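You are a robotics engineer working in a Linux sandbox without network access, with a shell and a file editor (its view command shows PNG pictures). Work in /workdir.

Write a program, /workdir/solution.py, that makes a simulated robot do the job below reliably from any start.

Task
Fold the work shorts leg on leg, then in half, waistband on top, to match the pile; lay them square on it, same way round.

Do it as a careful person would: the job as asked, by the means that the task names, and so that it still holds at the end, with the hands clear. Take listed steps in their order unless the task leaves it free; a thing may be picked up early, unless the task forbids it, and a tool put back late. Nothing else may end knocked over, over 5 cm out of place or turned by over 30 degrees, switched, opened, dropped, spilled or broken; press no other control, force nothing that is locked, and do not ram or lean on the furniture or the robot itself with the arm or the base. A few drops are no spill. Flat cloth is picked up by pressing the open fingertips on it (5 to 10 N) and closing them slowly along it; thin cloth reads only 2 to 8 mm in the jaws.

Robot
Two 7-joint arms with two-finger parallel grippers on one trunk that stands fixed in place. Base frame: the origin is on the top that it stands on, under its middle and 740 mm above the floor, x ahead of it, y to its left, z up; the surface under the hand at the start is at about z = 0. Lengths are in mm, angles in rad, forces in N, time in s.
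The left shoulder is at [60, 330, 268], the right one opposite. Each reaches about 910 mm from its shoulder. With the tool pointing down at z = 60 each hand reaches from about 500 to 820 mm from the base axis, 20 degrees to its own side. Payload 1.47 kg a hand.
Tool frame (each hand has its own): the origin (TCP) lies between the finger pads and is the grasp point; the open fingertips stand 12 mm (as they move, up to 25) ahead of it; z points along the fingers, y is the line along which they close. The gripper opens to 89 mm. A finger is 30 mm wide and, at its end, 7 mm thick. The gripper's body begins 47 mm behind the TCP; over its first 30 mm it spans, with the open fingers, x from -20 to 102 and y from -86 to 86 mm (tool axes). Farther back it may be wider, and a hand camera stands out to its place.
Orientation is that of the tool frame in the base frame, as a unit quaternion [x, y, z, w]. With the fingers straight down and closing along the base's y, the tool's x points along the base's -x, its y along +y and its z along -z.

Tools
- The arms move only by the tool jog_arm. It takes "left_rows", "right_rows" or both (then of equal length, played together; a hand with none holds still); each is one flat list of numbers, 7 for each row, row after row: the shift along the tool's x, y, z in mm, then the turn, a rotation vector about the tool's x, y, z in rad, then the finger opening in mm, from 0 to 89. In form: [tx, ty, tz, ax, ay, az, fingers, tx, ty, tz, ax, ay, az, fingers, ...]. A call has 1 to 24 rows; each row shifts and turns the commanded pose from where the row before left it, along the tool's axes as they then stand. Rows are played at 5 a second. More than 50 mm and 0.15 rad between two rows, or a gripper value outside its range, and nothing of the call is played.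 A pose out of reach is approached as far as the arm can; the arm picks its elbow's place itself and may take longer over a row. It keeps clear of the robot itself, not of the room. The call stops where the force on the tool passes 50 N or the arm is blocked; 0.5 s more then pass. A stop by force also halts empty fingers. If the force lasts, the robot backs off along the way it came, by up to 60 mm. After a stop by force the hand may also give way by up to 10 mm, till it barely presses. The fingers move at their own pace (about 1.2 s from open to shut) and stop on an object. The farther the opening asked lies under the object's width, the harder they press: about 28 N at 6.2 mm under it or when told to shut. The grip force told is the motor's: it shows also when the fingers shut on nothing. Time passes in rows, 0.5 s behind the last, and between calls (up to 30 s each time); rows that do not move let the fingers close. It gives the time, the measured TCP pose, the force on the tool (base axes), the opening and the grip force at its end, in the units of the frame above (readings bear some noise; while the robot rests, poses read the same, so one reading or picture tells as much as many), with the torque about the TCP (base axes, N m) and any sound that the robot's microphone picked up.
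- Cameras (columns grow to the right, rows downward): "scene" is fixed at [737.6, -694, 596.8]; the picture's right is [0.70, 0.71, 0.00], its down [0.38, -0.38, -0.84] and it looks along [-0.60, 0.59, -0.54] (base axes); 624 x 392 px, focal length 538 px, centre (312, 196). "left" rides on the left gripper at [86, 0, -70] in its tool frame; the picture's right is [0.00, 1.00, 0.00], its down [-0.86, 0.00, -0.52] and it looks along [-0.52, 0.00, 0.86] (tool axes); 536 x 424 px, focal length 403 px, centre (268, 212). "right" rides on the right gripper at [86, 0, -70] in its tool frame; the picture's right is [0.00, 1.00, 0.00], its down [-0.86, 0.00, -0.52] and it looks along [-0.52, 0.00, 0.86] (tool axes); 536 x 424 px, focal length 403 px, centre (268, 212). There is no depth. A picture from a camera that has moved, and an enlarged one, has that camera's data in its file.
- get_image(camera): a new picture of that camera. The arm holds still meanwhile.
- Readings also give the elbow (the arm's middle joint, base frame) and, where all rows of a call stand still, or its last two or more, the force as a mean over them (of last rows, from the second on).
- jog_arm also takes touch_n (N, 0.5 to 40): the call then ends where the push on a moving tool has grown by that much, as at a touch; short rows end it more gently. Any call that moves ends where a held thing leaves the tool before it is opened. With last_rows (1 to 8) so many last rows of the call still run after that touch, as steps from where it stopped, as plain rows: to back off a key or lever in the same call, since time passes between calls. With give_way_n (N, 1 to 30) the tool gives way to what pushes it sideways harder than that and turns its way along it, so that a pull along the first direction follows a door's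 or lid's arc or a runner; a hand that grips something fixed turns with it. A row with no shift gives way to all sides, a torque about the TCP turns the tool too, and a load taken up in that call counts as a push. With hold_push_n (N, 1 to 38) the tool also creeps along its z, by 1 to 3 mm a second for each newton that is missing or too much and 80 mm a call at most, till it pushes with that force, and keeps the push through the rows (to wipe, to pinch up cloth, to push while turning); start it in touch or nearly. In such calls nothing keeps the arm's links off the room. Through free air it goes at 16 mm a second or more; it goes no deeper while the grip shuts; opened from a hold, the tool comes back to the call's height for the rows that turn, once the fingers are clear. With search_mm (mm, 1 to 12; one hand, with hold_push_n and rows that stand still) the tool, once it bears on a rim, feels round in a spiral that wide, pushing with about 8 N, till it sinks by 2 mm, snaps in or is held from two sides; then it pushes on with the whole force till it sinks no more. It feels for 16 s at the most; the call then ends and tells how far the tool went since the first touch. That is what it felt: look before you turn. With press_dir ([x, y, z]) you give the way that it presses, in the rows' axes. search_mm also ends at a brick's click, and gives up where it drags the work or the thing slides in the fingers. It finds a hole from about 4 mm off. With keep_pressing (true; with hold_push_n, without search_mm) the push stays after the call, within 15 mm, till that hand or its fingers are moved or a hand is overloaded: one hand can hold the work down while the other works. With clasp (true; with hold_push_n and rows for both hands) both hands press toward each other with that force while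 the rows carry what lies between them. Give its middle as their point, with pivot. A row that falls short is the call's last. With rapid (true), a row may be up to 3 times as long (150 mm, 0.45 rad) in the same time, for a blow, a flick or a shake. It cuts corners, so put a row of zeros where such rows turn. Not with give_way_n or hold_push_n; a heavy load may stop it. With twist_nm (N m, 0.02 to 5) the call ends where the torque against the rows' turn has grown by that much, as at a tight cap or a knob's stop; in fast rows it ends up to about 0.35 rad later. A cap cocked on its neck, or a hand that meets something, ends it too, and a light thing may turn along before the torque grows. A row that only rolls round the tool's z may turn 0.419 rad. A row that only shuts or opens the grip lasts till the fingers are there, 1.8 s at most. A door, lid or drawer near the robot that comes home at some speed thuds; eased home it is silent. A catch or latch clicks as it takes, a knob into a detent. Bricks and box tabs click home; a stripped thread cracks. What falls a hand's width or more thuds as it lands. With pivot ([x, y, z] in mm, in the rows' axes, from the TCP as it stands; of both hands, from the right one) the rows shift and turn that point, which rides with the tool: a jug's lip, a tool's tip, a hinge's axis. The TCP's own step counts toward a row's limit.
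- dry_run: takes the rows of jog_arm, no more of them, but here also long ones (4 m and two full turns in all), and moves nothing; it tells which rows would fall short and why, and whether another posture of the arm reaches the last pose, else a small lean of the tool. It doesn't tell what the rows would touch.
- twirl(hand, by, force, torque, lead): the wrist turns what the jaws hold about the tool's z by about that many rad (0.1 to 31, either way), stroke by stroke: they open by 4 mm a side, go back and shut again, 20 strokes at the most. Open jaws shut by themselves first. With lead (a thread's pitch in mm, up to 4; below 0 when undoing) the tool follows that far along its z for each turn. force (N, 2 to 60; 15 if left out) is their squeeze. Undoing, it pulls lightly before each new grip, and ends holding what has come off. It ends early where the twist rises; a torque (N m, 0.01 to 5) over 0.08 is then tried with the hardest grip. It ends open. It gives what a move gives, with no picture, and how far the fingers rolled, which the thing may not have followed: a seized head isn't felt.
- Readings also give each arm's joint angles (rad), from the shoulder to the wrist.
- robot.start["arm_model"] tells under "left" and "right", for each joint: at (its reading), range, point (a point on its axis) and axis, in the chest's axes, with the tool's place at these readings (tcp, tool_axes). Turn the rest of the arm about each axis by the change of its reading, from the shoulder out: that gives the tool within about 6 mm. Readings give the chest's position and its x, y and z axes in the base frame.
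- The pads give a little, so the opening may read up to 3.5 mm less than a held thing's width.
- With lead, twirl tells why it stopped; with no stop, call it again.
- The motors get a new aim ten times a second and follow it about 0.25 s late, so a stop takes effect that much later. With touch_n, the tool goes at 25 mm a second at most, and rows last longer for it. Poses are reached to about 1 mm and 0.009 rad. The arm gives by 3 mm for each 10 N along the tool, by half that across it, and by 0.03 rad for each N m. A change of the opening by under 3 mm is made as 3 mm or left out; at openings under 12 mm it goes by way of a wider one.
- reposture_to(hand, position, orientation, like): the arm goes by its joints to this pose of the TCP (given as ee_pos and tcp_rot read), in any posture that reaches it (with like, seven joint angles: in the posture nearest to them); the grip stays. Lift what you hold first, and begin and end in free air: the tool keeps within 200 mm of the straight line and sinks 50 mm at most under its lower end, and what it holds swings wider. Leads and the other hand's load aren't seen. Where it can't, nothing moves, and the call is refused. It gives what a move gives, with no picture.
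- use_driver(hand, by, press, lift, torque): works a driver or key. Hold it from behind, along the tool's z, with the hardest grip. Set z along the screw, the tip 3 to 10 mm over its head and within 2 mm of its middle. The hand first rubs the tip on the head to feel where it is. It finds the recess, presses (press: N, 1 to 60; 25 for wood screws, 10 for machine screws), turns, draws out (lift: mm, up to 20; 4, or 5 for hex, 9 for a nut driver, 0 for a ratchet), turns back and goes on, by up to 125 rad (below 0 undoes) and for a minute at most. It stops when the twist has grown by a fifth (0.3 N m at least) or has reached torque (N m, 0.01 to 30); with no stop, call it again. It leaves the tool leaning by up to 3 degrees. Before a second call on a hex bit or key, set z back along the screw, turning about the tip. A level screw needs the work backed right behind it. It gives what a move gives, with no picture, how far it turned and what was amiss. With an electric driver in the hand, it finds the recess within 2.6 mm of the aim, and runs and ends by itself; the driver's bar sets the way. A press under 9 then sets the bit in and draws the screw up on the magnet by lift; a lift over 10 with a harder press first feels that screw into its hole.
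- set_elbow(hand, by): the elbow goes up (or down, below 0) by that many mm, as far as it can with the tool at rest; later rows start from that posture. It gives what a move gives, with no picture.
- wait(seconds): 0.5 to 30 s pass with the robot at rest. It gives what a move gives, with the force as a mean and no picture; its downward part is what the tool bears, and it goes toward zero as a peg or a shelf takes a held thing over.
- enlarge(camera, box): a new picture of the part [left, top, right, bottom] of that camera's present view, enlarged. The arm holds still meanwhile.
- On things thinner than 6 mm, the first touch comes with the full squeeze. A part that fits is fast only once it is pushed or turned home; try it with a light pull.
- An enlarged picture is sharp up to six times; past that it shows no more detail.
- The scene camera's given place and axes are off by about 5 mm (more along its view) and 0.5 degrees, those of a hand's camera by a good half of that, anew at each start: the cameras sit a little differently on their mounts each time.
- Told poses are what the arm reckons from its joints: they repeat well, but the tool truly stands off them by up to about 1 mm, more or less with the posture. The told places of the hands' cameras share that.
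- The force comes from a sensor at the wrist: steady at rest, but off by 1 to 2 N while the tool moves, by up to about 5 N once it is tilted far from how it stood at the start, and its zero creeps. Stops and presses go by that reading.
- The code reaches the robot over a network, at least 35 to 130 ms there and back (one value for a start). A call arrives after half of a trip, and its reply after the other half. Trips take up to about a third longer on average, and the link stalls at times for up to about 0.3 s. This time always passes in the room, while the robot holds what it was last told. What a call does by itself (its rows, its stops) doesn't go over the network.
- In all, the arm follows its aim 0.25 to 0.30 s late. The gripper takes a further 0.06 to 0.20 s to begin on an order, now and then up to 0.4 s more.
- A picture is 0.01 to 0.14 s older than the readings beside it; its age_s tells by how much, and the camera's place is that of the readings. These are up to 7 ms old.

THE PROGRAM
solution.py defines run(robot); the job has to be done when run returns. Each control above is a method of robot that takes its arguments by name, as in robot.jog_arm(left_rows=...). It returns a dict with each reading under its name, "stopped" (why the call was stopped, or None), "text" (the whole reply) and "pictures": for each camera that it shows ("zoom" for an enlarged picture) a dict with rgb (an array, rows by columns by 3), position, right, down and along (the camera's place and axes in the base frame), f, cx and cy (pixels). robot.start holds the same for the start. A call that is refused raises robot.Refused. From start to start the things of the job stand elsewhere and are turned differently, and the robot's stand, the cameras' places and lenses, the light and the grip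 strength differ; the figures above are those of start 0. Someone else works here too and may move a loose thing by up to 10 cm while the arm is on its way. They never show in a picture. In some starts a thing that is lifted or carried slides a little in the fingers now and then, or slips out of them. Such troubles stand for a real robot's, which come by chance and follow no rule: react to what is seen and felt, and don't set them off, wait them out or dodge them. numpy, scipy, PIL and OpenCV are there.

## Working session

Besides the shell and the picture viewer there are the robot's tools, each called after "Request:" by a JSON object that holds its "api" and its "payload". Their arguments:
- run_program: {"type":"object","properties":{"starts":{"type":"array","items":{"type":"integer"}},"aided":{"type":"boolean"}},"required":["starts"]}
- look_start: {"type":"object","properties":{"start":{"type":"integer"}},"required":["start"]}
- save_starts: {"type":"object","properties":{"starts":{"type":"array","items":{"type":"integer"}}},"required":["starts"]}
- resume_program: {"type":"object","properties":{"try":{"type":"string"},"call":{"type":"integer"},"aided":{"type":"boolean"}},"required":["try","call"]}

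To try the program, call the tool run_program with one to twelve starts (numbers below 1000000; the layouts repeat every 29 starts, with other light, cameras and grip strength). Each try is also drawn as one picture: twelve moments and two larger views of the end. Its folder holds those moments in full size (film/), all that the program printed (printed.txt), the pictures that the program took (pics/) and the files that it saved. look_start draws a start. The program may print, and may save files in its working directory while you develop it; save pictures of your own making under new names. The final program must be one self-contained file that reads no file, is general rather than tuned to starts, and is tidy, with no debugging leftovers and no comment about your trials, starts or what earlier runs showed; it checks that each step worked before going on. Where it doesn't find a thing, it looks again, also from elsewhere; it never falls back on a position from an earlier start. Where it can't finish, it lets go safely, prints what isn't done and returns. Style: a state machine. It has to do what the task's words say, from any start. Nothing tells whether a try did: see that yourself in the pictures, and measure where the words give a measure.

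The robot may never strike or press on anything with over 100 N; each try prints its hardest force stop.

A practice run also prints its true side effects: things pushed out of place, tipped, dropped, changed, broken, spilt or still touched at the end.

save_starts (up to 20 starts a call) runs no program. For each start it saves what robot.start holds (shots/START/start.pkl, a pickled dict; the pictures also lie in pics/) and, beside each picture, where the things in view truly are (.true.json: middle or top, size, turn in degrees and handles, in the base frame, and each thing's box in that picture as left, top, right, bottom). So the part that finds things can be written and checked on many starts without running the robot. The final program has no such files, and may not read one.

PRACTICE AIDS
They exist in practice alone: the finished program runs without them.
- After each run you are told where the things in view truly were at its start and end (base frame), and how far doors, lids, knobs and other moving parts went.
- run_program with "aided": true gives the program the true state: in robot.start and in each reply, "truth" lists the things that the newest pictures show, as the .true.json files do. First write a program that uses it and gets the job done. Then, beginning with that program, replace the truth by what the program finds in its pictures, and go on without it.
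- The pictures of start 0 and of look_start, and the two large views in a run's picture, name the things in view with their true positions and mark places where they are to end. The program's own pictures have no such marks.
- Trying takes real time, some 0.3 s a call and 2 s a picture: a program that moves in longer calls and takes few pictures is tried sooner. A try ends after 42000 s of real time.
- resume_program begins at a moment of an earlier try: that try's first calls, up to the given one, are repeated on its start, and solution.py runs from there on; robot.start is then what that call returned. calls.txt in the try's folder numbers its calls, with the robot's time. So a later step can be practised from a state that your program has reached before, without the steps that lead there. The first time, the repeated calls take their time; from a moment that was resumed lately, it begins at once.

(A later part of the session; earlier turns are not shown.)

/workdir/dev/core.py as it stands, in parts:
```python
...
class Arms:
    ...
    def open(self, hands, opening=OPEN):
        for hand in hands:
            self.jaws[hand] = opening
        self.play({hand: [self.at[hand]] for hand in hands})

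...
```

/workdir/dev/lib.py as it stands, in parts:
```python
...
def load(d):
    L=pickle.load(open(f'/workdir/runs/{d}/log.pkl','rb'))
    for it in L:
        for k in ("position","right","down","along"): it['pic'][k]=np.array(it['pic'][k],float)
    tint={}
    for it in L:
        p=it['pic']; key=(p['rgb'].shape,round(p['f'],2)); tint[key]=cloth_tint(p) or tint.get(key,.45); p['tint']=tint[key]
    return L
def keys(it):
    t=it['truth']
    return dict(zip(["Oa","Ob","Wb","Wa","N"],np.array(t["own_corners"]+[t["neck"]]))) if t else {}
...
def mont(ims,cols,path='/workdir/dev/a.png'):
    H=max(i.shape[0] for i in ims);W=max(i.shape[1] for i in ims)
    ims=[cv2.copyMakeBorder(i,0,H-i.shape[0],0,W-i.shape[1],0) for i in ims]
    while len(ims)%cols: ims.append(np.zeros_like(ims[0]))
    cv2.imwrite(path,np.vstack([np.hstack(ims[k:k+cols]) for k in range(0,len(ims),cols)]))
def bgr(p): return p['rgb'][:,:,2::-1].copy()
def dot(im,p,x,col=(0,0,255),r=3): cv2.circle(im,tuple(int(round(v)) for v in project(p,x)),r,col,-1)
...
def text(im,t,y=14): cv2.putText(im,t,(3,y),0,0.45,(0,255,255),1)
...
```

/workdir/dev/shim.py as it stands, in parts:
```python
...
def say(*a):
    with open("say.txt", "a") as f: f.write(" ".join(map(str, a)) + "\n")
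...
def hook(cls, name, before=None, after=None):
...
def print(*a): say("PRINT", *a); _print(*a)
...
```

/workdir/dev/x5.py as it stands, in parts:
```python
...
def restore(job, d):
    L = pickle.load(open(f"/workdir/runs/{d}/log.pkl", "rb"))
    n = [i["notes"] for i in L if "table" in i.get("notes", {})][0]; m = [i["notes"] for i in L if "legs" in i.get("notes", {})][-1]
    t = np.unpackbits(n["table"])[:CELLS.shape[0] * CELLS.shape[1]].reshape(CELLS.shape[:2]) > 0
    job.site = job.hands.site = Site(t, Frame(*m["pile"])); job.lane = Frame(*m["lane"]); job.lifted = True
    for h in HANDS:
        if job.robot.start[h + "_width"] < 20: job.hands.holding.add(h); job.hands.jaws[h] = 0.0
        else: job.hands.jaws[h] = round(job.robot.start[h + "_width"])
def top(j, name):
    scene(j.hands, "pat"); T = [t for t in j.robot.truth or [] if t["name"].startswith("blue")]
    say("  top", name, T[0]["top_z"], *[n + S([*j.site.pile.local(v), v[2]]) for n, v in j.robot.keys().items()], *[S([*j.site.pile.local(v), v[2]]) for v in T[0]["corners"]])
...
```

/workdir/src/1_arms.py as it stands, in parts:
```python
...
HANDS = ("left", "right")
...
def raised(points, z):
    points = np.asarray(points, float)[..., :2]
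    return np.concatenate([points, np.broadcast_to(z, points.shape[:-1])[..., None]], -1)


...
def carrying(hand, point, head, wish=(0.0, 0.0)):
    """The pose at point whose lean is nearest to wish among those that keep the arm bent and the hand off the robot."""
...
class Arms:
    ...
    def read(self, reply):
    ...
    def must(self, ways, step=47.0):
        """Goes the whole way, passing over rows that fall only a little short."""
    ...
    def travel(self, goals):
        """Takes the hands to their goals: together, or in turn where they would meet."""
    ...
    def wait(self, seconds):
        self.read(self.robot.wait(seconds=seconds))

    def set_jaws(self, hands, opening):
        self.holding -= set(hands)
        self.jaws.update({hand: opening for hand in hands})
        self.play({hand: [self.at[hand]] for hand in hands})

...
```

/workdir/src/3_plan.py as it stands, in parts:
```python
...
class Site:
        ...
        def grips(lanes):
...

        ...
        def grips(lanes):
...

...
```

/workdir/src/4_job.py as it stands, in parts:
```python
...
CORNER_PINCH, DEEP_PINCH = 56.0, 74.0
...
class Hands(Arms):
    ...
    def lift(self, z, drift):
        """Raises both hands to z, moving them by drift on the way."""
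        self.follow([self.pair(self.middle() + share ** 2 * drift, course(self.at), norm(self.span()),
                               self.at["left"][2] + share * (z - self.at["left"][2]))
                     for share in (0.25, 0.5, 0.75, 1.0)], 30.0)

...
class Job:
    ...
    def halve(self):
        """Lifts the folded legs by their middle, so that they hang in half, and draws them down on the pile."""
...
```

```bash
cd /workdir && cat src/2_sight.py
```

```text
# ---------------------------------------------------------------- sight

CELL = 2.0
CORNER = np.array([-100.0, -900.0])
CELLS = CORNER + CELL * np.stack(np.meshgrid(np.arange(550), np.arange(950), indexing="ij"), -1)
CLOTH_BLUE, WOOD_BLUE = -0.33, -0.88

# One side of the flat shorts: out from the centre seam, and down from the waist.
LENGTH, WAIST, HEM, CROTCH = 465.0, 190.0, 290.0, 270.0
PATTERN = np.array([(0, 0), (WAIST, 8), (WAIST, 44), (209, 68), (245, 150), (271, CROTCH),
                    (HEM, LENGTH), (26, LENGTH - 4), (0, CROTCH)], float)
INSET, SEAM_INSET = 22.0, 60.0     # of the grips from the waist's edge: at its corners and in its middle
STITCHES = (10, 29)                # of the waistband's light lines from its edge
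# A piece of the pile: out from its straight side, and from its fold toward its waistband.
PIECE = np.array([(0, 0), (272, 0), (HEM, 40), (HEM, 197), (211, 197), (WAIST, 224), (WAIST, 264), (0, 264)], float)
PILE_MIDDLE, PILE_SIZE, PILE_TOP = np.array([154.0, 134.0]), np.array([317.0, 278.0]), 32.0


class Frame:
    """A place and a turn on the table, or an array of them."""

    def __init__(self, origin, turn):
        self.origin, self.turn = np.asarray(origin, float), turn

    def __call__(self, x, y):
        x, y = np.asarray(x, float)[..., None], np.asarray(y, float)[..., None]
        return self.origin + x * unit(self.turn) + y * unit(self.turn + QUARTER)

    def local(self, points):
        d = np.asarray(points)[..., :2] - self.origin
        return np.stack([d @ unit(self.turn), d @ unit(self.turn + QUARTER)], -1)


def project(picture, points):
    d = np.asarray(points, float) - picture["position"]
    depth = np.maximum(d @ picture["along"], 1.0)
    return np.stack([picture["cx"] + picture["f"] * (d @ picture["right"]) / depth,
                     picture["cy"] + picture["f"] * (d @ picture["down"]) / depth], -1)


def sample(image, picture, points):
    """The image's values at these points; NaN where the picture doesn't show them."""
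    pixels = project(picture, points).astype(np.float32)
    return cv2.remap(image, pixels[..., 0], pixels[..., 1], cv2.INTER_LINEAR,
                     borderMode=cv2.BORDER_CONSTANT, borderValue=np.nan)


def slopes(picture):
    rows, columns = np.indices(picture["rgb"].shape[:2])
    return (columns - picture["cx"]) / picture["f"], (rows - picture["cy"]) / picture["f"]


def colours(picture):
    """Log of blue over red, and brightness."""
    rgb = cv2.GaussianBlur(picture["rgb"][:, :, :3].astype(np.float32), (0, 0), 0.7) + 4.0
    return np.log(rgb[..., 2] / rgb[..., 0]), rgb[..., 1]


def cloth_tint(picture):
    """How blue this camera sees the cloth from above; None where it shows too little of it."""
    blue, _ = colours(picture)
    return float(np.median(blue[blue > 0.15])) if picture["along"][2] < -0.7 and (blue > 0.15).sum() > 4000 else None


def blueness(picture):
    """Blue over red, counted from the cloth's own; NaN where the open fingers stand."""
    across, down = slopes(picture)
    return np.where((down > 0.15) & (abs(across) > 0.29), np.nan, colours(picture)[0] - picture["tint"]).astype(np.float32)


def view_margin(p, points):
    """How far, as a slope, the points stay inside the free part of the picture from the hand's pose p."""
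    d = (raised(points, 0.0) - p[:3]) @ axes_of(p) - CAMERA_AT
    sin, cos = np.sin(CAMERA_TILT), np.cos(CAMERA_TILT)
    depth = d @ (-sin, 0.0, cos)
    across, down = abs(d[:, 1]) / depth, d @ (-cos, 0.0, -sin) / depth
    return np.minimum.reduce([0.64 - across, 0.5 - abs(down), np.maximum(0.15 - down, 0.29 - across)]).min()


def behind_robot(p, points):
    """The share of the points that an arm's base hides from the hand's camera at pose p."""
    eye = p[:3] + axes_of(p) @ CAMERA_AT
    return np.mean([radius(hand, points + (eye[:2] - points) * z / eye[2]) < wide
                    for hand in HANDS for z, wide in ((170.0, 90.0), (320.0, 135.0))])


def plan_view(pictures, z):
    """Blueness over the table's cells."""
    return np.fmax.reduce([sample(blueness(p), p, raised(CELLS, z)) for p in pictures])


def largest(mask):
    labels, count = ndimage.label(mask)
    return labels == 1 + np.argmax(np.bincount(labels.ravel())[1:]) if count else mask


def depth_in(mask):
    """How far each cell lies inside the mask; below zero outside it."""
    inner, outer = (cv2.distanceTransform(m.astype(np.uint8), cv2.DIST_L2, 5) for m in (mask, ~mask))
    return CELL * np.where(mask, np.minimum(inner, 1e3) - 0.5, 0.5 - np.minimum(outer, 1e3))


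def lookup(field, points):
    index = np.moveaxis((np.asarray(points)[..., :2] - CORNER) / CELL, -1, 0)
    return ndimage.map_coordinates(field, index.reshape(2, -1), order=1, mode="nearest").reshape(index.shape[1:])


def filled(polygon):
    corners = np.round((polygon - CORNER) / CELL * 16)[:, ::-1].astype(np.int32)
    return cv2.fillPoly(np.zeros(CELLS.shape[:2], np.uint8), [corners], 1, shift=4) > 0


def hull(mask):
    return filled(cv2.convexHull(CELLS[mask].astype(np.float32))[:, 0])


def outline(polygon, spacing=8.0):
    ends = zip(polygon, np.roll(polygon, -1, 0))
    return np.vstack([np.linspace(a, b, int(norm(b - a) / spacing) + 1, endpoint=False) for a, b in ends])


def edge_distance(mask, unknown=None):
    """How far each cell lies from the mask's edge; NaN where that can't be seen."""
    off = abs(depth_in(mask))
    return off if unknown is None else np.where(depth_in(unknown) < -6.0, off, np.nan)


def fit(off, points, frame, weights=1.0, reach=45.0):
    """Moves frame so that the points, given in it, lie on the edge whose distance is given."""
    middle = points.mean(0)
    steps = np.stack(np.meshgrid(*[np.linspace(-1.0, 1.0, 7)] * 3), -1).reshape(-1, 1, 3)
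    best = np.append(frame(*middle), frame.turn)
    while reach > 1.0:
        tried = best + steps * reach * (1.0, 1.0, 1.0 / 200.0)
        far = np.nan_to_num(lookup(off, Frame(tried[..., :2], tried[..., 2])(*(points - middle).T)), nan=12.0)
        best = tried[np.argmin((weights * np.log1p((far / max(reach / 4, 4.0)) ** 2)).sum(-1)), 0]
        reach *= 0.5
    return Frame(Frame(best[:2], best[2])(*-middle), best[2])


def find_pile(cloth, near=None):
    """The top piece's frame, and the share of its outline that lies on the cloth's edge."""
    depth, rim = depth_in(cloth), outline(PIECE)
    middles = CELLS[::6, ::6][depth[::6, ::6] > 80.0]
    if near is not None:
        middles = middles[norm(middles - near) < 170.0]
    if not len(middles):
        return None, 0.0
    turns = np.radians(np.arange(0.0, 360.0, 6.0))
    shapes = Frame(np.zeros(2), turns[:, None])(*(rim[::3] - rim.mean(0)).T)
    cost = np.minimum(abs(lookup(depth, middles[:, None, None] + shapes) - 4.0), 25.0).mean(-1)
    m, t = np.unravel_index(np.argmin(cost), cost.shape)
    frame = Frame(Frame(middles[m], turns[t])(*-rim.mean(0)), turns[t])
    # The piece underneath may show at the fold and the hems, so those edges count little.
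    weights = np.where((rim[:, 1] > 200.0) | (rim[:, 0] < 1.0) & (rim[:, 1] > 130.0), 1.0, 0.2)
    frame = fit(abs(depth), rim, frame, weights, 20.0)
    return frame, np.mean(abs(lookup(depth, frame(*rim.T)) - 7.0) < 15.0)


def corner_grip(shorts, toward):
    """A grip just inside the corner that lies farthest that way."""
    cells = CELLS[shorts]
    tip = cells[np.argmax(cells @ toward)]
    inward = cells[norm(cells - tip) < 60.0].mean(0) - tip
    return tip + inward / (norm(inward) + 1e-6) * 28.0


def find_waist(shorts, unknown, toward):
    """The pattern's frame at the end of the shorts that lies that way, and how far the waistband is off it at worst."""
    rim = outline(np.array([(WAIST, 40), (WAIST, 0), (-WAIST, 0), (-WAIST, 40)]), 5.0)
    rim = rim[rim[:, 1] < 35.0]
    ends = rim[:, 1] > 0.0
    off, cells, found = edge_distance(shorts, unknown), CELLS[shorts], []
    for turn in toward + np.array([-0.3, 0.0, 0.3]):
        ahead = cells @ unit(turn)
        waist = Frame(cells[ahead > ahead.max() - 60.0].mean(0) + 25.0 * unit(turn), turn + QUARTER)
        waist = fit(off, rim, waist, np.where(ends, 2.5, 1.0), 60.0)
        far = lookup(off, waist(*rim.T))
        seen = ~np.isnan(far)
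        hips = filled(waist([-WAIST, WAIST, WAIST, -WAIST], [0, 0, 130, 130]))
        backed = shorts[hips].mean() > 0.4 and (shorts | unknown)[hips].mean() > 0.85
        found.append((waist, far[seen].max() if backed and seen.mean() > 0.35 and seen[ends].sum() > 4 else np.inf))
    return min(found, key=lambda f: f[1])


def band_shows(pictures, waist, places, z):
    """At which of these places along the waist's frame the waistband's two light lines of stitching are seen."""
    along, down = np.meshgrid(np.arange(-20.0, 21.0), np.arange(STITCHES[0] - 24.0, STITCHES[1] + 25.0))
    apart, contrast = STITCHES[1] - STITCHES[0], []
    for picture in pictures:
        bright = np.log(picture["rgb"][:, :, :2].mean(-1, dtype=np.float32) + 4.0)
        rows = np.array([[sample(bright, picture, raised(waist(out + along, down + slope * along), z)).mean(1)
                          for slope in np.linspace(-0.28, 0.28, 9)] for out in places])
        ridges = ndimage.maximum_filter1d(np.nan_to_num(rows[..., 3:-3] - np.maximum(rows[..., :-6], rows[..., 6:])), 3)
        contrast.append(np.minimum(ridges[..., :-apart], ridges[..., apart:]).max((1, 2)))
    return np.max(contrast, 0) > 0.03


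def waist_grips(shorts, waist):
    """Grips just inside the waist's two corners."""
    out, down = waist.local(CELLS[shorts]).T
    grips = []
    for side in (1.0, -1.0):
        top = down[abs(side * out - WAIST + 35.0) < 12.0].min(initial=10.0)
        edge = (side * out)[abs(down - top - 20.0) < 8.0].max(initial=WAIST - 10.0)
        grips.append(waist(side * (edge - 14.0), top + INSET))
    return grips


def find_slit(shorts, unknown, waist):
    """The slit between the legs, from the crotch to the hems: rows of place, width and distance from the waist."""
    out, rows = np.arange(-170.0, 171.0, 1.0), []
    depth = depth_in(shorts | ndimage.binary_dilation(unknown, iterations=3))
    for down in np.arange(CROTCH - 70.0, LENGTH + 40.0, 4.0):
        runs, _ = ndimage.label(lookup(depth, waist(out, down + 0 * out)) < 0.0)
        run = runs[abs(out - (rows[-1][0] if rows else 0.0)) < (12.0 if rows else 45.0)].max()
        if run:
            slit = out[runs == run]
            if rows and np.ptp(slit) > rows[-1][1] + 30.0 or abs(slit).max() > 165.0:
                break
            rows.append((slit.mean(), np.ptp(slit), down))
        elif rows:
            break
    return np.array(rows).reshape(-1, 3)


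def seam_grips(shorts, unknown, waist):
    """If the shorts lie open: the grip under the waistband, and the places and widths at which the legs are to be
    drawn together, the last of them at the hems. Else None."""
    slit = find_slit(shorts, unknown, waist)
    if len(slit) < 30 or not CROTCH - 18.0 < slit[0, 2] < CROTCH + 35.0 or slit[-1, 2] < LENGTH - 35.0:
        return None
    slit, gaps = slit[:-7], []
    if abs(slit[-1, 0]) > 45.0 or slit[-1, 1] > 150.0:
        return None
    while True:
        rest = slit[:, 1] - 1.1 * sum(gap for _, gap in gaps)
        row = np.flatnonzero(rest < 60.0)[-1]
        gaps.append((waist(slit[row, 0], slit[row, 2]), max(rest[row] - 4.0, 0.0)))
        if row == len(slit) - 1 or len(gaps) > 3:
            return waist(0.0, SEAM_INSET), gaps


def find_legs(shorts, unknown, guess):
    """Of the shorts lying leg on leg: their frame, whose y points to the waist, how far their edge is off the pattern
    at worst, and how far out their hems reach."""
    rim, off = outline(PATTERN * (1, -1), 5.0), edge_distance(shorts, unknown)
    upper = rim[:, 1] > -CROTCH
    legs = fit(off, rim, guess, np.where(upper, 1.0, 0.15))
    missing = np.nanmax(lookup(off, legs(*rim.T)) * np.where(upper, 1.0, 0.6), initial=0.0)
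    jutting = -depth_in(filled(legs(*(PATTERN * (1, -1)).T)))[shorts].min()
    out, up = legs.local(CELLS[shorts]).T
    return legs, max(missing, 0.7 * jutting), out[up < 70.0 - LENGTH].max(initial=HEM - 10.0)


def hanging_cloth(picture):
    """In a level picture: how much each pixel is cloth, and its ray."""
    across, down = slopes(picture)
    rays = picture["along"] + across[..., None] * picture["right"] + down[..., None] * picture["down"]
    bright = colours(picture)[1]
    least = np.interp(bright, (15.0, 40.0, 110.0, 150.0), (-0.58, -0.44, -0.36, -0.1))
    shade = np.clip((blueness(picture) - least) / 0.12 + 0.5, 0.0, 1.0).astype(np.float32)
    return shade, rays


def hanging_end(picture):
    """The rays to the hanging cloth's lowest point and to the middle of the cloth round it; None if there is none."""
    shade, rays = hanging_cloth(picture)
    over_pile = rays[..., 2] > (40.0 - picture["position"][2]) / 1150.0
    labels, _ = ndimage.label(ndimage.binary_opening((shade > 0.5) & over_pile, iterations=3))
    above = np.bincount(labels[rays[..., 2] > 0.25], minlength=2)[1:]
    if above.max() < 700:
        return None
    cloth = rays[labels == 1 + np.argmax(above)]
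    tip = cloth[cloth[:, 2] < cloth[:, 2].min() + 0.004]
    tip = tip[np.argmin(norm(tip - np.median(tip, 0)))]
    return tip, cloth[norm(cloth - tip) < 0.13].mean(0)


def lowest_corner(main, others):
    """Where to take the hanging cloth: just above its lowest point, ranged by stereo. None if that isn't clear."""
    end = hanging_end(main)
    if end is None:
        return None
    tip, inner = end
    shade, rays = hanging_cloth(main)
    near = (norm(rays - tip) < 0.1) & ~np.isnan(shade)
    weights = np.exp(-(norm(rays[near] - tip) / 0.06) ** 2)
    ranges = 1.0 / np.linspace(1.0 / 680.0, 1.0 / 190.0, 200)
    points = main["position"] + ranges[:, None, None] * rays[near]
    errors = np.array([abs(sample(hanging_cloth(p)[0], p, points) - shade[near]) for p in others])
    cost = np.nan_to_num(errors, nan=0.15).mean(0) @ weights / weights.sum()
    best = np.argmin(cost)
    if cost[best] > 0.17 or cost[best] > 0.6 * np.median(cost) or best in (0, len(cost) - 1):
        return None
    return main["position"] + ranges[best] * tip + 28.0 * (inner - tip) / (norm(inner - tip) + 1e-9)
```

```bash
cd /workdir && cat src/3_plan.py; cat dev/mk.sh; cat dev/shim.py; cat dev/xall.py; cat dev/x5.py; cat dev/sum.sh
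```

```text
# ---------------------------------------------------------------- where to work

FOLD = 261.0                     # from the waist to the second fold
PIECE_WIDTH = 310.0              # of a folded piece, at its hems
FOLD_GRIPS = {"right": 32.0, "left": 234.0}
IN_JAWS = 24.0                   # a held fold comes to lie this far beyond the hands
HEM_RUN, WAIST_RUN = 330.0, 465.0    # how far the hands draw the shorts along the table
HEM_TRAIL = 275.0                # how far behind the hands the waist comes to lie, of shorts held by their hems


class Site:
    """The table and the pile on it; rates places by how many mm they lack."""

    def __init__(self, table, pile):
        self.table, self.failed = depth_in(table), []
        self.set_pile(pile)
        spots = CELLS[::10, ::10][(self.table[::10, ::10] > 10.0) & (CELLS[::10, ::10, 0] > 40.0)]
        spots = spots[(radius("left", spots) < 850.0) & (radius("right", spots) < 850.0)]
        turns = np.radians(np.arange(0.0, 360.0, 10.0))
        self.lanes = Frame(np.repeat(spots, len(turns), 0), np.tile(turns, len(spots)))

    def set_pile(self, frame):
        self.pile = frame
        self.off_pile = -depth_in(filled(frame(*PIECE.T)) | filled(frame(*(PIECE + (16.0, -20.0)).T)))

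    def floor(self, points):
        """The height of what a hand finds under it there."""
        return np.where(lookup(self.off_pile, points) < 35.0, PILE_TOP, 0.0)

    def hand_cost(self, hand, points, farthest=700.0, nearest=205.0):
        far = radius(hand, points)
        return (lack(far, nearest) + lack(farthest, far) + lack(radius(other(hand), points), 210.0)
                + lack(norm(points), 135.0) + lack(points[..., 0], 70.0))

    def pinch_cost(self, hand, points):
        off_pile = lookup(self.off_pile, points)
        return (self.hand_cost(hand, points) + lack(lookup(self.table, points), 25.0)
                + 0.7 * lack(abs(off_pile), 55.0) + 15.0 * (off_pile < 0.0))

    def on_pile(self, points, margin=20.0):
        return np.minimum(lack(lookup(self.off_pile, points), margin), 60.0)

    def cloth_cost(self, points):
        """For points all over the cloth, on the first axis."""
        robot = lack(np.minimum(radius("left", points), radius("right", points)), 95.0) + lack(norm(points), 80.0)
        over = lack(lookup(self.table, points), 5.0)
        return robot.max(0) + 0.6 * over.mean(0) + lack(130.0, over.max(0)) + 3.0 * self.on_pile(points).mean(0)

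    @staticmethod
    def crossing(left, right):
        return 2.5 * lack(np.minimum(*(clearance(raised(left, z), raised(right, z)) for z in (30.0, 170.0))), 170.0)

    def pair_cost(self, left, right):
        return self.pinch_cost("left", left) + self.pinch_cost("right", right) + self.crossing(left, right)

    def choose(self, rough, fine):
        """The best lane: rough rates all of them, fine adds to that for the better ones."""
        cost = rough(self.lanes)
        for lane in self.failed:
            cost += 15.0 * ((norm(self.lanes.origin - lane.origin) < 45.0) & (abs(wrap(self.lanes.turn - lane.turn)) < 0.2))
        good = np.argsort(cost)[:2000]
        lanes = Frame(self.lanes.origin[good], self.lanes.turn[good])
        cost = cost[good] + fine(lanes)
        best = np.argmin(cost)
        return Frame(lanes.origin[best], lanes.turn[best]), cost[best]

    def drag_cost(self, lanes, ends, run, rim):
        """The hands, at ends across the lane, draw the cloth with that rim along it to its origin."""
        points = np.vstack([rim, (rim[::2] + rim.mean(0)) / 2])
        cost = self.cloth_cost(lanes(points[:, :1], points[:, 1:]))
        for hand, across in ends.items():
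            end, start = lanes(0.0, across), lanes(-run, across)
            cost += (self.hand_cost(hand, end, 740.0) + self.hand_cost(hand, start, 800.0, 165.0)
                     + self.hand_cost(hand, (start + end) / 2, 790.0, 185.0)
                     + lack(lookup(self.table, end), 20.0) + 0.5 * self.floor(end))
        return cost

    def hem_lane(self, span):
        """Where to draw the shorts down by their hems, away from the robot; the waist stays within reach."""
        ends = {hand: SIDE[hand] * span / 2 for hand in HANDS}
        rim = outline(np.array([(0, -span / 2), (0, span / 2), (-170, 270), (-HEM_TRAIL, WAIST), (-HEM_TRAIL, -WAIST),
                                (-170, -270)]), 70.0)

        def grips(lanes):
            return [lanes(-HEM_TRAIL, SIDE[hand] * (WAIST - 25.0)) for hand in HANDS]

        def rough(lanes):
            return (self.drag_cost(lanes, ends, HEM_RUN, rim)
                    + sum(lack(lookup(self.table, lanes(0.0, ends[hand])), 55.0) for hand in HANDS)
                    + sum(self.on_pile(lanes(-HEM_TRAIL, across), 40.0) for across in (-WAIST, 0.0, WAIST))
                    + sum(lack(radius(hand, lanes(-HEM_RUN, across)), 135.0) for hand in HANDS for across in (-95.0, 0.0, 95.0))
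                    + 1.5 * sum(self.pinch_cost(hand, p) for hand, p in zip(HANDS, grips(lanes))))

        def fine(lanes):
            return (sum(self.crossing(*(lanes(along, ends[hand]) for hand in HANDS)) for along in (0.0, -HEM_RUN))
                    + self.crossing(*grips(lanes)) + 8.0 * abs(wrap(lanes.turn)))

        return self.choose(rough, fine)[0]

    def waist_lane(self):
        """Where to draw the shorts down by their waist, toward the robot; their centre seam stays within reach."""
        ends = {hand: -SIDE[hand] * (WAIST - 15.0) for hand in HANDS}
        side = np.column_stack([INSET - PATTERN[1:-2, 1], PATTERN[1:-2, 0]])
        rim = outline(np.vstack([side, side[::-1] * (1, -1)]), 90.0)

        onward = {hand: self.legs_lane(hand)[1] for hand in HANDS}

        def seam_cost(lanes, crossing):
            waist, hems = lanes(INSET - SEAM_INSET, 0.0), lanes(2 * INSET - LENGTH, 0.0)
            return np.minimum(*(onward[hand] + 1.5 * (self.pinch_cost("left", left) + self.pinch_cost("right", right))
                                + (self.crossing(left, right) if crossing else 0.0)
                                for hand, left, right in (("left", waist, hems), ("right", hems, waist))))

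        def rough(lanes):
            corners = [self.on_pile(lanes(INSET, side * WAIST), 35.0) for side in (1, -1)]
            seam = sum(self.on_pile(lanes(INSET - down, 0.0), margin)
                       for down, margin in ((SEAM_INSET, 30.0), (CROTCH, 35.0), (LENGTH - INSET, 70.0)))
            in_view = 4.0 * seam + np.minimum(*corners) + 0.4 * np.maximum(*corners)
            return self.drag_cost(lanes, ends, WAIST_RUN, rim) + seam_cost(lanes, False) + in_view

        def fine(lanes):
            return (sum(self.crossing(*(lanes(along, ends[hand]) for hand in HANDS)) for along in (0.0, -WAIST_RUN))
                    + seam_cost(lanes, True) - seam_cost(lanes, False) + 8.0 * abs(wrap(lanes.turn - np.pi)))

        return self.choose(rough, fine)[0]

    def legs_lane(self, waist_hand):
        """Where to draw the shorts down from their seam; the waist lies on the lane's right."""
        reach = LENGTH / 2 - INSET
        ends = {waist_hand: SEAM_INSET - LENGTH / 2, other(waist_hand): reach}
        rim = outline(np.column_stack([-PATTERN[:, 0], PATTERN[:, 1] - LENGTH / 2]), 90.0)

        def grips(lanes):
            return [lanes(IN_JAWS - FOLD_GRIPS[hand], FOLD - LENGTH / 2) for hand in HANDS]

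        def rough(lanes):
            return (self.drag_cost(lanes, ends, HEM + 20.0, rim)
                    + sum(self.hand_cost(hand, lanes(35.0, ends[hand]), 760.0) for hand in HANDS)
                    + lack(lookup(self.table, lanes(-HEM, reach)), -20.0)
                    + sum(0.2 * self.on_pile(lanes(-out, -LENGTH / 2)) for out in (0.0, 50.0, 100.0))
                    + 0.2 * self.on_pile(lanes(-HEM, LENGTH / 2))
                    + sum(1.5 * self.pinch_cost(hand, p) + 3.0 * self.on_pile(p, 30.0) for hand, p in zip(HANDS, grips(lanes)))
                    + 60.0 * lack(np.sin(lanes.turn + np.pi), -0.1))

        def fine(lanes):
            return self.crossing(*grips(lanes)) + sum(
                self.crossing(*(lanes(along, ends[hand]) for hand in HANDS)) for along in (0.0, -HEM))

        return self.choose(rough, fine)

    def hanging_spot(self):
        """Where both hands reach high, well over the table."""
        spots = self.lanes.origin
        far = np.maximum(radius("left", spots), radius("right", spots))
        return spots[np.argmin(lack(465.0, far) + 0.5 * lack(lookup(self.table, spots), 200.0) + lack(spots[:, 0], 360.0))]

    def head_for(self, hand, stations):
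        """The hand's head at the first of the stations that both hands pass, with the jaws square to their span."""
        def cost(head):
            total = 0.0
            for at in stations:
                now = head + course(at) - course(stations[0])
                camera = at[hand] + 100.0 * unit(now)
                total += (400.0 * lack(2.75, abs(now - bearing(hand, at[hand]))) + lack(norm(camera), 150.0)
                          + lack(radius(hand, camera), 190.0) + 0.5 * lack(norm(camera - at[other(hand)]), 220.0)
                          + lack(640.0, radius(hand, at[hand])) * lack(np.cos(now - bearing(hand, at[hand])), 0.3))
            return total + 3.0 * abs(head - SIDE[hand] * QUARTER)

        return min(course(stations[0]) + np.pi * np.arange(-2, 2), key=cost)

    def passing_place(self, middle, half):
        """The place nearest to middle at which both hands, half to either side of it, have room."""
        shifts = np.stack(np.meshgrid(*[np.arange(-150.0, 151.0, 25.0)] * 2), -1).reshape(-1, 2)
        left, right = middle + shifts + half, middle + shifts - half
        cost = self.hand_cost("left", left, 760.0) + self.hand_cost("right", right, 760.0) + self.crossing(left, right)
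        return middle + shifts[np.argmin(cost + 0.3 * norm(shifts))]


def course(at):
    """The bearing from the right hand to the left one."""
    return QUARTER + wrap(angle_of(at["left"][:2] - at["right"][:2]) - QUARTER)
#!/bin/bash
# mk.sh final | mk.sh dev/xN.py (defines DEV(job))
cd /workdir
if [ "$1" = final ]; then cat src/[1-9]*.py > solution.py
else
 { cat src/[1-9]*.py; echo 'STATES = [n for n in "survey pick hang lay_by_hems lay_by_waist take_hems fold_legs halve smooth check recover".split() if hasattr(Job, n)]'; cat dev/shim.py "$1"; } > solution.py
fi
python3 -c "import solution" && wc -l solution.py


# ================= development shim
import pickle, time, traceback
T0 = time.time()
LOG = []
def say(*a):
    with open("say.txt", "a") as f: f.write(" ".join(map(str, a)) + "\n")
def I(v): return np.round(np.asarray(v, float)).astype(int).tolist()
def S(v): return ",".join(map(str, I(v)))
class Spy:
    def __init__(s, r): s.r = r; s.start = r.start; s.Refused = r.Refused; s.tag = ""; s.truth = r.start.get("truth"); s.n = 0; s.last = r.start; s.fmax = 0
    def __getattr__(s, name):
        f = getattr(s.r, name)
        def call(**kw):
            s.n += 1
            r = f(**kw)
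            if "left_ee_pos" in r:
                for h in HANDS:
                    a, b = s.last[h + "_width"], r[h + "_width"]
                    if a < 20 and b < a - 1.3: say(f"   ~{h[0]} #{s.n} w{a}>{b} z{r[h+'_ee_pos'][2]:.0f}")
                s.last = r
            if r.get("truth"): s.truth = r["truth"]
            if name == "reposture_to": say(" ! reposture", kw["hand"], s.n, np.round(r[kw["hand"] + "_joint angles"], 1).tolist())
            if name == "jog_arm":
                for h in HANDS:
                    q = r[h + "_joint angles"]; wound = abs(q[0] + SIDE[h] * bearing(h, r[h + "_ee_pos"])) > 1.4
                    if wound and not s.__dict__.get("w" + h): say(" ! wound", h, s.n, S(r[h + "_ee_pos"]), np.round(q, 1).tolist())
                    s.__dict__["w" + h] = wound
            if name in ("get_image", "enlarge"):
                p = list(r["pictures"].values())[0]
                t = [x for x in r.get("truth") or [] if x["name"].startswith("blue")]
                LOG.append(dict(tag=s.tag, pic=p, truth=t[0] if t else None, all=r.get("truth"), call=s.n))
                pickle.dump(LOG, open("log.pkl", "wb"))
            elif name == "jog_arm":
                if r["stopped"] and "touch_n" not in kw: say(" ! stop", s.tag, s.n, r["stopped"][:110])
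                if "out of reach" in r["text"]: say(" ! short", s.tag, s.n, [l for l in r["text"].split("\n") if "out of reach" in l][0].replace("hand out of reach, approached as far as the arm can", "")[:120], *[S(r[h + "_ee_pos"]) for h in HANDS])
            return r
        return call
    def show(s, tag):
        L = s.last
        say(f"{tag} #{s.n} t{L['clock']:.0f}", *[f"{h[0]}{S(L[h+'_ee_pos'])} w{L[h+'_width']} F{norm(np.array(L[h+'_wrist_force'])):.0f}" for h in HANDS if L[h+'_width'] < 30])
    def keys(s):
        T = [t for t in s.truth or [] if t["name"].startswith("blue")]
        if not T or "own_corners" not in T[0]: return {}
        return dict(zip(["Oa", "Ob", "Wb", "Wa", "N"], np.array(T[0]["own_corners"] + [T[0]["neck"]])))
    def near(s, p):
        k = s.keys(); p = np.asarray(p)
        return " ".join(f"{n}:{d}" for d, n in sorted((int(norm(v[:len(p)] - p)), n) for n, v in k.items())[:2])
def hook(cls, name, before=None, after=None):
    f = getattr(cls, name)
    def g(self, *a, **k):
        if before: before(self, *a, **k)
        r = f(self, *a, **k)
        if after: after(self, r, *a, **k)
        return r
    g.__name__ = name
    setattr(cls, name, g)
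def state_hook(name):
    def b(j): j.robot.tag = name; j.robot.show(name.upper())
    hook(Job, name, b)
for n in STATES: state_hook(n)
_print = print
def print(*a): say("PRINT", *a); _print(*a)
def note(**k): LOG[-1].setdefault("notes", {}).update(k); pickle.dump(LOG, open("log.pkl", "wb"))
def scene(h, tag):
    old = h.robot.tag; h.robot.tag = tag; h.robot.get_image(camera="scene"); h.robot.tag = old
hook(Hands, "pinch", lambda h, g, *a, **k: say("  pinch", *[f"{n[0]}{S(p)} {h.robot.near(p)}" for n, p in g.items()]), lambda h, *a, **k: h.robot.show("  shut"))
hook(Hands, "find_low_corner", None, lambda h, r, holder, *a: say("  corner", None if r is None else f"{S(r)} {h.robot.near(r)} L{norm(h.at[holder][:3]-r):.0f}", "held", h.robot.near(h.at[holder][:3])))
hook(Hands, "grab", None, lambda h, *a: h.robot.show("  grab"))
hook(Hands, "tighten", None, lambda h, *a: say(f"  taut {norm(h.span()):.0f} T{h.tension():.1f}"))
hook(Hands, "lay", lambda h, lane, *a, **k: say(f"  lay {S(lane.origin)} {np.degrees(lane.turn):.0f}"))
hook(Hands, "let_go", lambda h: h.robot.show("  laid"))
def seen(j, *a):
    T = [t for t in j.robot.truth or [] if t["name"].startswith("blue")]
    say("  seen", T and T[0].get("lies_open"), *[n + S(v) for n, v in j.robot.keys().items()])
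    note(shorts=np.packbits(j.shorts), unknown=np.packbits(j.unknown), lane=(j.lane.origin, j.lane.turn), pile=(j.site.pile.origin, j.site.pile.turn))
hook(Job, "view", None, seen)
hook(Job, "survey", None, lambda j, r: note(table=np.packbits(j.site.table > 0), pile=(j.site.pile.origin, j.site.pile.turn)))
def run(robot):
    job = Job(Spy(robot))
    try: DEV(job)
    except Exception: say(traceback.format_exc()[-900:])
    job.robot.show("END"); say(f"real {time.time()-T0:.0f}")
class Late(Exception): pass
def guard(j):
    if j.robot.last["clock"] - j.robot.start["clock"] > LIMIT: raise Late()
LIMIT = 400
for n in ("survey", "pick", "hang", "take_hems"): hook(Job, n, guard)
def DEV(job):
    JOB.append(job)
    try: job.run()
    except Late: say("LATE")
hook(Hands, "let_go", lambda h: scene(h, "down"))
def held(h, *a):
    if h.robot.tag in ("fold_legs", "halve", "lay_by_waist"):
        old = h.robot.tag; h.robot.tag = "held"
        for c in ("scene",) + (HANDS if old != "lay_by_waist" else ()): h.robot.get_image(camera=c)
        h.robot.tag = old
hook(Hands, "tighten", None, held)
def spy(name, show):
    f = globals()[name]
    def g(*a, **k):
        r = f(*a, **k); say("  " + name, show(r)); return r
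    globals()[name] = g
spy("find_waist", lambda r: f"{r[1]:.0f}")
spy("find_slit", lambda r: f"c{r[0,2]:.0f} h{r[-1,2]:.0f} w{r[-min(8,len(r)),1]:.0f}" if len(r) else "-")
spy("find_legs", lambda r: (note(legs=(r[0].origin, r[0].turn)), f"{r[1]:.0f} O{r[2]:.0f}")[1])
spy("band_shows", lambda r: "".join("01"[int(v)] for v in r))
def top(j, *a):
    scene(j.hands, "pat"); T = [t for t in j.robot.truth or [] if t["name"].startswith("blue")]
    if T: say("  top", T[0]["top_z"])
hook(Job, "smooth", top, top)
def fin(j, r):
    note(pile=(j.site.pile.origin, j.site.pile.turn))
    p = dict(LOG[-1]["pic"]); p.update({k: np.array(p[k], float) for k in ("position", "right", "down", "along")})
    u = project(p, raised(j.site.pile([-30, 330, 330, -30], [-30, -30, 300, 300]), 45.0)); c = u.mean(0); w = max(np.ptp(u[:, 0]), np.ptp(u[:, 1]) * 536 / 424) / 2
    hand = min(HANDS, key=lambda h: norm(j.hands.at[h][:3] - p["position"])); j.robot.tag = "zoom"
    j.robot.enlarge(camera=hand, box=[int(max(c[0] - w, 0)), int(max(c[1] - w * 424 / 536, 0)), int(min(c[0] + w, 535)), int(min(c[1] + w * 424 / 536, 423))])
    say("  final", *[n + S([*j.site.pile.local(v), v[2]]) for n, v in j.robot.keys().items()])
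def looked(h, r, *a):
    if h.robot.tag == "check": fin(JOB[0], r)
hook(Hands, "look", None, looked)
JOB = []
# resume at the start of halve
def restore(job, d):
    L = pickle.load(open(f"/workdir/runs/{d}/log.pkl", "rb"))
    n = [i["notes"] for i in L if "table" in i.get("notes", {})][0]; m = [i["notes"] for i in L if "legs" in i.get("notes", {})][-1]
    t = np.unpackbits(n["table"])[:CELLS.shape[0] * CELLS.shape[1]].reshape(CELLS.shape[:2]) > 0
    job.site = job.hands.site = Site(t, Frame(*m["pile"])); job.lane = Frame(*m["lane"]); job.lifted = True
    for h in HANDS:
        if job.robot.start[h + "_width"] < 20: job.hands.holding.add(h); job.hands.jaws[h] = 0.0
        else: job.hands.jaws[h] = round(job.robot.start[h + "_width"])
def top(j, name):
    scene(j.hands, "pat"); T = [t for t in j.robot.truth or [] if t["name"].startswith("blue")]
    say("  top", name, T[0]["top_z"], *[n + S([*j.site.pile.local(v), v[2]]) for n, v in j.robot.keys().items()], *[S([*j.site.pile.local(v), v[2]]) for v in T[0]["corners"]])
def views(j):
    h, pile = j.hands, j.site.pile; h.rise(); h.jaws = dict.fromkeys(HANDS, OPEN); j.robot.tag = "side"
    p = pose((0, 0, 0), pile.turn, unit(pile.turn) * 1.35); p[:3] = raised(pile(-230.0, 90.0), 300.0) - axes_of(p) @ CAMERA_AT
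    h.travel({"left": parked("left"), "right": p}); h.picture("right")
    j.robot.tag = "check"; h.look(pile(*PIECE.T), CLOSE_VIEW); note(pile=(pile.origin, pile.turn))
def DEV(job):
    restore(job, "028_start37"); h, pile = job.hands, job.site.pile
    job.halve(); top(job, "laid")
    def pat(places, f):
        above = {hand: [carrying(hand, raised(p, 105.0), h.at[hand][3])] for hand, p in places.items()}
        h.must(above); h.touch(places); h.play({hand: [h.at[hand]] * 8 for hand in places}, hold_push_n=f); say("z", *[S(h.at[s][2:3]) for s in places]); h.go(above, 20.0)
    h.jaws = dict.fromkeys(HANDS, 15.0)
    pat({"right": pile(30, 30), "left": pile(245, 18)}, 18.0); top(job, "hard")
    h.must({"right": [moved(h.at["right"], (0, -120, 100))]})
    pat({"left": pile(172, 245)}, 15.0); top(job, "waist")
    views(job)
for d in runs/$1_*; do echo "== ${d#runs/}"; python3 - $d <<'P'
import sys,re
o=''
for l in open(sys.argv[1]+'/say.txt'):
    l=l.strip()
    if re.match(r'(! wound|! reposture|real|laid|grab)',l) or 'held thing left' in l: continue
    if re.match(r'[A-Z_]{3,} #',l): o+=('\n' if l[:3] in('LAY','FOL','HAL','SUR','END') else ' ')+' '.join(l.split()[:3]); continue
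    if l.startswith('seen'): l=' '.join(l.split()[:2])
    if l.startswith('shut'): l='w'+'/'.join(re.findall(r' w([\d.]+)',l))
    if l.startswith('corner'): l='c '+' '.join(l.split()[2:3]+l.split()[4:5])
    if l.startswith('pinch'): l='p '+' '.join(re.findall(r'[lr]-?\d+,-?\d+ \w+:\d+',l))
    o+='; '+l.replace('find_','')[:130]
print(o.strip())
P
done
```

```bash
cd /workdir && cat dev/lib.py; cat dev/tv.py; ls runs/028_start29 runs/031*; tail -12 runs/028_start29/say.txt; grep -n "" runs/028_start29/calls.txt | tail -32 | cut -c1-260
```

```text
import sys,pickle,time,glob,json
exec(''.join(open(f).read() for f in sorted(glob.glob('/workdir/src/[1-9]*.py'))))
def load(d):
    L=pickle.load(open(f'/workdir/runs/{d}/log.pkl','rb'))
    for it in L:
        for k in ("position","right","down","along"): it['pic'][k]=np.array(it['pic'][k],float)
    tint={}
    for it in L:
        p=it['pic']; key=(p['rgb'].shape,round(p['f'],2)); tint[key]=cloth_tint(p) or tint.get(key,.45); p['tint']=tint[key]
    return L
def keys(it):
    t=it['truth']
    return dict(zip(["Oa","Ob","Wb","Wa","N"],np.array(t["own_corners"]+[t["neck"]]))) if t else {}
def near(it,p): return " ".join(f"{n}:{d}" for d,n in sorted((int(norm(v[:len(p)]-p)),n) for n,v in keys(it).items())[:2])
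def bits(b): return np.unpackbits(b)[:CELLS.shape[0]*CELLS.shape[1]].reshape(CELLS.shape[:2])>0
def mont(ims,cols,path='/workdir/dev/a.png'):
    H=max(i.shape[0] for i in ims);W=max(i.shape[1] for i in ims)
    ims=[cv2.copyMakeBorder(i,0,H-i.shape[0],0,W-i.shape[1],0) for i in ims]
    while len(ims)%cols: ims.append(np.zeros_like(ims[0]))
    cv2.imwrite(path,np.vstack([np.hstack(ims[k:k+cols]) for k in range(0,len(ims),cols)]))
def bgr(p): return p['rgb'][:,:,2::-1].copy()
def dot(im,p,x,col=(0,0,255),r=3): cv2.circle(im,tuple(int(round(v)) for v in project(p,x)),r,col,-1)
def line(im,p,X,col=(0,255,0)): cv2.polylines(im,[np.round(project(p,X)*8).astype(np.int32)],True,col,1,cv2.LINE_AA,3)
def text(im,t,y=14): cv2.putText(im,t,(3,y),0,0.45,(0,255,255),1)
def rect(p,F,xr,yr,z=8.,res=1.,gain=1.6,marks={}):
    g=np.stack(np.meshgrid(np.arange(*xr,res),np.arange(yr[1],yr[0],-res)),-1)
    px=project(p,raised(F(g[...,0],g[...,1]),z)).astype(np.float32)
    im=np.clip(cv2.remap(bgr(p),px[...,0],px[...,1],cv2.INTER_CUBIC)*gain,0,255).astype(np.uint8)
    to=lambda X:np.stack([(F.local(X)[...,0]-xr[0])/res,(yr[1]-F.local(X)[...,1])/res],-1)
    for n,v in marks.items():
        u=tuple(int(a) for a in to(np.asarray(v,float))); cv2.circle(im,u,3,(0,0,255),-1); cv2.putText(im,n,u,0,.5,(0,255,0),1)
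    for k in range(0,2000,int(50/res)): cv2.line(im,(k,0),(k,8),(0,0,255)); cv2.line(im,(0,k),(8,k),(0,0,255))
    return im,to
def poly(im,to,X,col=(0,255,0)): cv2.polylines(im,[np.round(to(X)*8).astype(np.int32)],True,col,1,cv2.LINE_AA,3)
exec(open('/workdir/dev/lib.py').read())
ims=[]
for d in sys.argv[2:]:
  for it in load(d):
    n=it.get('notes',{})
    if 'shorts' in n and it['tag'] in sys.argv[1].split(','):
      F=Frame(*n['lane']); G=Frame(F.origin,F.turn-QUARTER); xr,yr=(-400,400),((-400,150) if 'hems' in it['tag'] else (-500,50))
      im,to=rect(it['pic'],G,xr,yr,res=2.,marks=keys(it))
      for m,col in ((n['shorts'],(0,255,0)),(n['unknown'],(0,0,255))):
        for c in cv2.findContours(bits(m).astype(np.uint8),cv2.RETR_LIST,cv2.CHAIN_APPROX_NONE)[0]: poly(im,to,CELLS[c[:,0,1],c[:,0,0]],col)
      text(im,f"{d[:3]}/{d[9:]} #{it['call']}"); ims.append(im)
mont(ims,4)
runs/028_start29:
calls.txt
film
film.png
log.pkl
pics
printed.txt
say.txt
solution.py

runs/031_start37:
calls.txt
film
film.png
log.pkl
pics
printed.txt
say.txt
solution.py
  taut 197 T0.2
  lay 328,-104 -5
  laid #256 t545 l347,121,66 w9.6 F2 r330,-76,66 w7.5 F4
  top 77.0
SMOOTH #260 t550
  top 77.0
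CHECK #265 t557
  final Oa288,182,34 Ob102,214,33 Wb138,273,40 Wa176,254,43 N-10,267,52
  band_shows 101
PRINT Done: the shorts lie folded on the pile.
END #270 t567
real 5802
239:239 514.2 s get_image
240:240 516.0 s jog_arm
241:241 516.0 s get_image
242:242 519.7 s jog_arm
243:243 520.9 s jog_arm
244:244 523.1 s jog_arm
245:245 528.7 s jog_arm
246:246 532.3 s jog_arm
247:247 533.4 s wait
248:248 534.2 s jog_arm
249:249 534.2 s get_image
250:250 534.3 s get_image
251:251 534.4 s get_image
252:252 538.1 s jog_arm
253:253 539.2 s wait
254:254 543.6 s jog_arm
255:255 545.2 s jog_arm
256:256 545.3 s get_image
257:257 547.1 s jog_arm
258:258 548.4 s jog_arm
259:259 549.6 s jog_arm
260:260 549.6 s get_image
261:261 550.9 s jog_arm
262:262 553.5 s jog_arm
263:263 555.3 s jog_arm
264:264 556.6 s jog_arm
265:265 556.7 s get_image
266:266 558.8 s jog_arm
267:267 562.1 s jog_arm
268:268 562.2 s get_image
269:269 562.2 s enlarge
270:270 566.9 s jog_arm
```

```bash
cd /workdir && cat > dev/t1.py <<'E'
exec(open('/workdir/dev/lib.py').read())
ims=[]
for d in "028_start29 028_start31 028_start33 028_start35 028_start37 028_start41".split():
    L=load(d); it=[i for i in L if i['tag']=='held' and i['pic']['rgb'].shape[1]==624][-1]
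    im=bgr(it['pic']); k=keys(it)
    for n,v in k.items(): dot(im,it['pic'],v,r=2)
    print(d,it['call'],{n:np.round(v).astype(int).tolist() for n,v in k.items()}, it['truth'].get('size'), {a:b for a,b in it['truth'].items() if a not in('own_corners','corners','neck','box','name')} if d.endswith('29') else '')
    text(im,d); ims.append(im[:330,60:560])
mont(ims,3)
E
python3 dev/t1.py
```

```text
028_start29 249 {'Oa': [273, 88, 119], 'Ob': [424, -18, 21], 'Wb': [368, -66, 46], 'Wa': [319, -43, 79], 'N': [482, -120, 68]} None {'centre': [401.0, -45.0, 189.0], 'top_z': 330.0, 'lies_open': 0.1}
028_start31 175 {'Oa': [467, 116, 100], 'Ob': [477, 76, 132], 'Wb': [340, 104, 92], 'Wa': [346, 59, 61], 'N': [228, 18, 81]} None 
028_start33 118 {'Oa': [472, 91, 110], 'Ob': [439, 108, 75], 'Wb': [375, 72, 92], 'Wa': [338, 93, 92], 'N': [197, 1, 85]} None 
028_start35 124 {'Oa': [472, 92, 105], 'Ob': [442, 119, 88], 'Wb': [351, 74, 75], 'Wa': [334, 109, 93], 'N': [191, 17, 81]} None 
028_start37 125 {'Oa': [501, -296, 128], 'Ob': [496, -261, 110], 'Wb': [391, -253, 73], 'Wa': [384, -236, 92], 'N': [229, -219, 76]} None 
028_start41 113 {'Oa': [451, 128, 84], 'Ob': [483, 104, 107], 'Wb': [359, 105, 85], 'Wa': [361, 76, 78], 'N': [215, 6, 76]} None 
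```

View /workdir/dev/a.png

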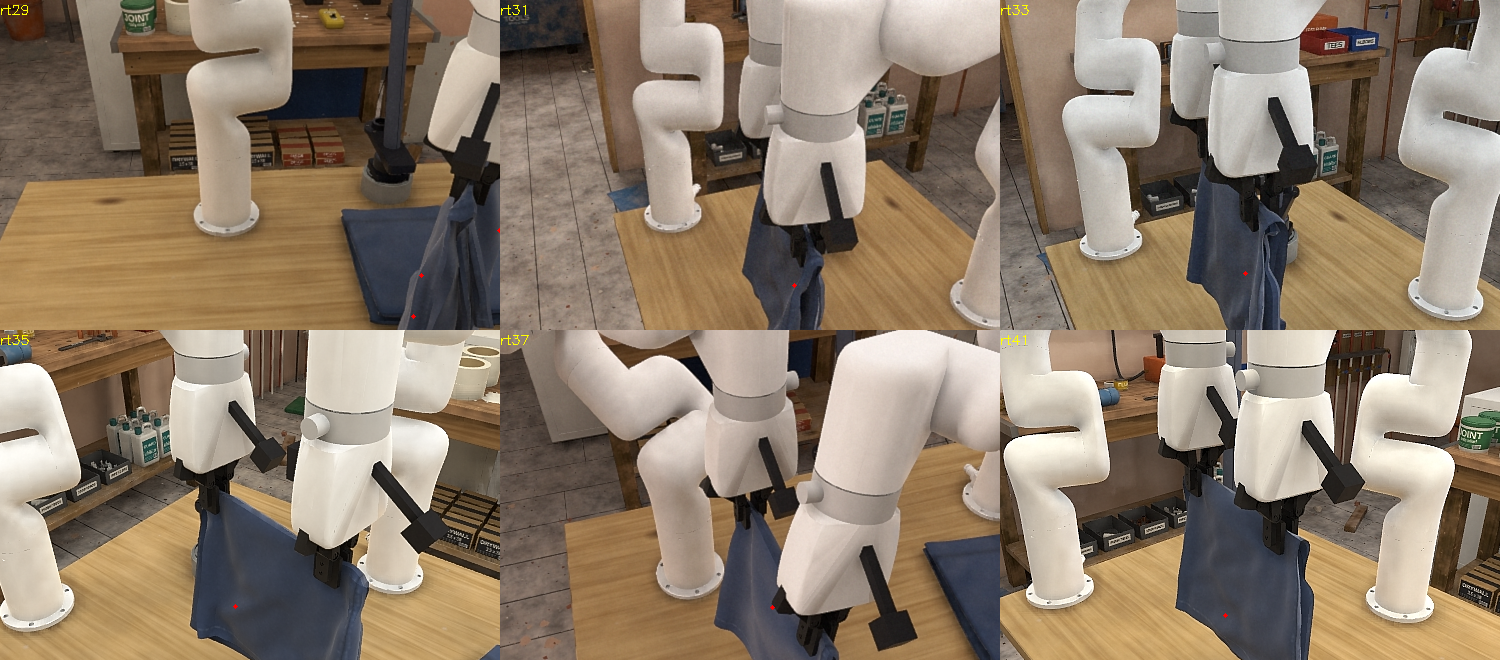

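```bash
cd /workdir && python3 - <<'E'
src=open('dev/x5.py').read().split('def DEV')[0]
open('dev/x6.py','w').write(src+'''
def weigh(h, name, n=3):
    for _ in range(n):
        h.wait(1.0); r = h.reply
        say("  W", name, f"t{r['clock']:.0f}", *[f"{s[0]} F{r[s+'_wrist_force']} m{r.get(s+'_mean force')} T{r[s+'_wrist_torque']} w{r[s+'_width']}" for s in HANDS])
def DEV(job):
    global DEEP_PINCH
    h = job.hands
    if job.robot.start["left_width"] < 20:
        restore(job, "028_start29"); weigh(h, "held"); say(h.reply["text"][:1500]); say(list(h.reply))
        at = {s: [h.at[s].copy()] for s in HANDS}
        h.lift(420.0, np.zeros(2)); weigh(h, "high", 2); top(job, "high"); h.must(at); weigh(h, "again", 2)
        h.set_jaws(HANDS, 60.0); weigh(h, "empty"); return
    restore(job, "028_start37"); DEEP_PINCH = 58.0
    P = {}
    def before(h, grips, heads, *a, **k):
        h.travel({s: carrying(s, raised(grips[s], FOLD + 70.0), heads[s]) for s in HANDS}); weigh(h, "empty")
    hook(Hands, "pinch", before)
    hook(Hands, "lift", None, lambda h, *a: weigh(h, "lifted"))
    hook(Hands, "tighten", None, lambda h, *a: weigh(h, "taut", 1))
    hook(Hands, "carry", None, lambda h, *a: (weigh(h, "carried", 2), P.update({s: [h.at[s].copy()] for s in HANDS})))
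    job.halve(); top(job, "laid"); h.must(P); weigh(h, "empty there", 2)
''')
E
dev/mk.sh dev/x6.py
```

```text
1369 solution.py
```

Request:
{"api": "resume_program", "payload": {"try": "028_start37", "call": 112, "aided": true}}

```text
start 37: the program ran to its end; ended at 310 s after 33 calls; force stops 0; side effects: none; picture: runs/032_start37/film.png
truly, at the start (base frame, mm): blue work shorts middle [309.0, -142.0, 27.0], its own corners (two of the hem, then the upper outer ends) [[283.0, -90.0, 1.0], [243.0, -208.0, 1.0], [261.0, -153.0, 13.0], [227.0, -109.0, 1.0]], the middle of its top edge [235.0, -263.0, 33.0], 24% lying open; folded work shorts middle [299.0, 250.0, 24.0], turned 82.0 degrees; folded work shorts middle [316.0, 241.0, 8.0], turned 80.0 degrees
truly, at the end (base frame, mm): blue work shorts middle [286.0, 206.0, 48.0], its own corners (two of the hem, then the upper outer ends) [[281.0, 382.0, 34.0], [211.0, 221.0, 33.0], [190.0, 203.0, 34.0], [190.0, 300.0, 46.0]], the middle of its top edge [142.0, 131.0, 73.0], 30% lying open; folded work shorts middle [299.0, 250.0, 24.0], turned 82.0 degrees; folded work shorts middle [316.0, 241.0, 8.0], turned 80.0 degrees
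```

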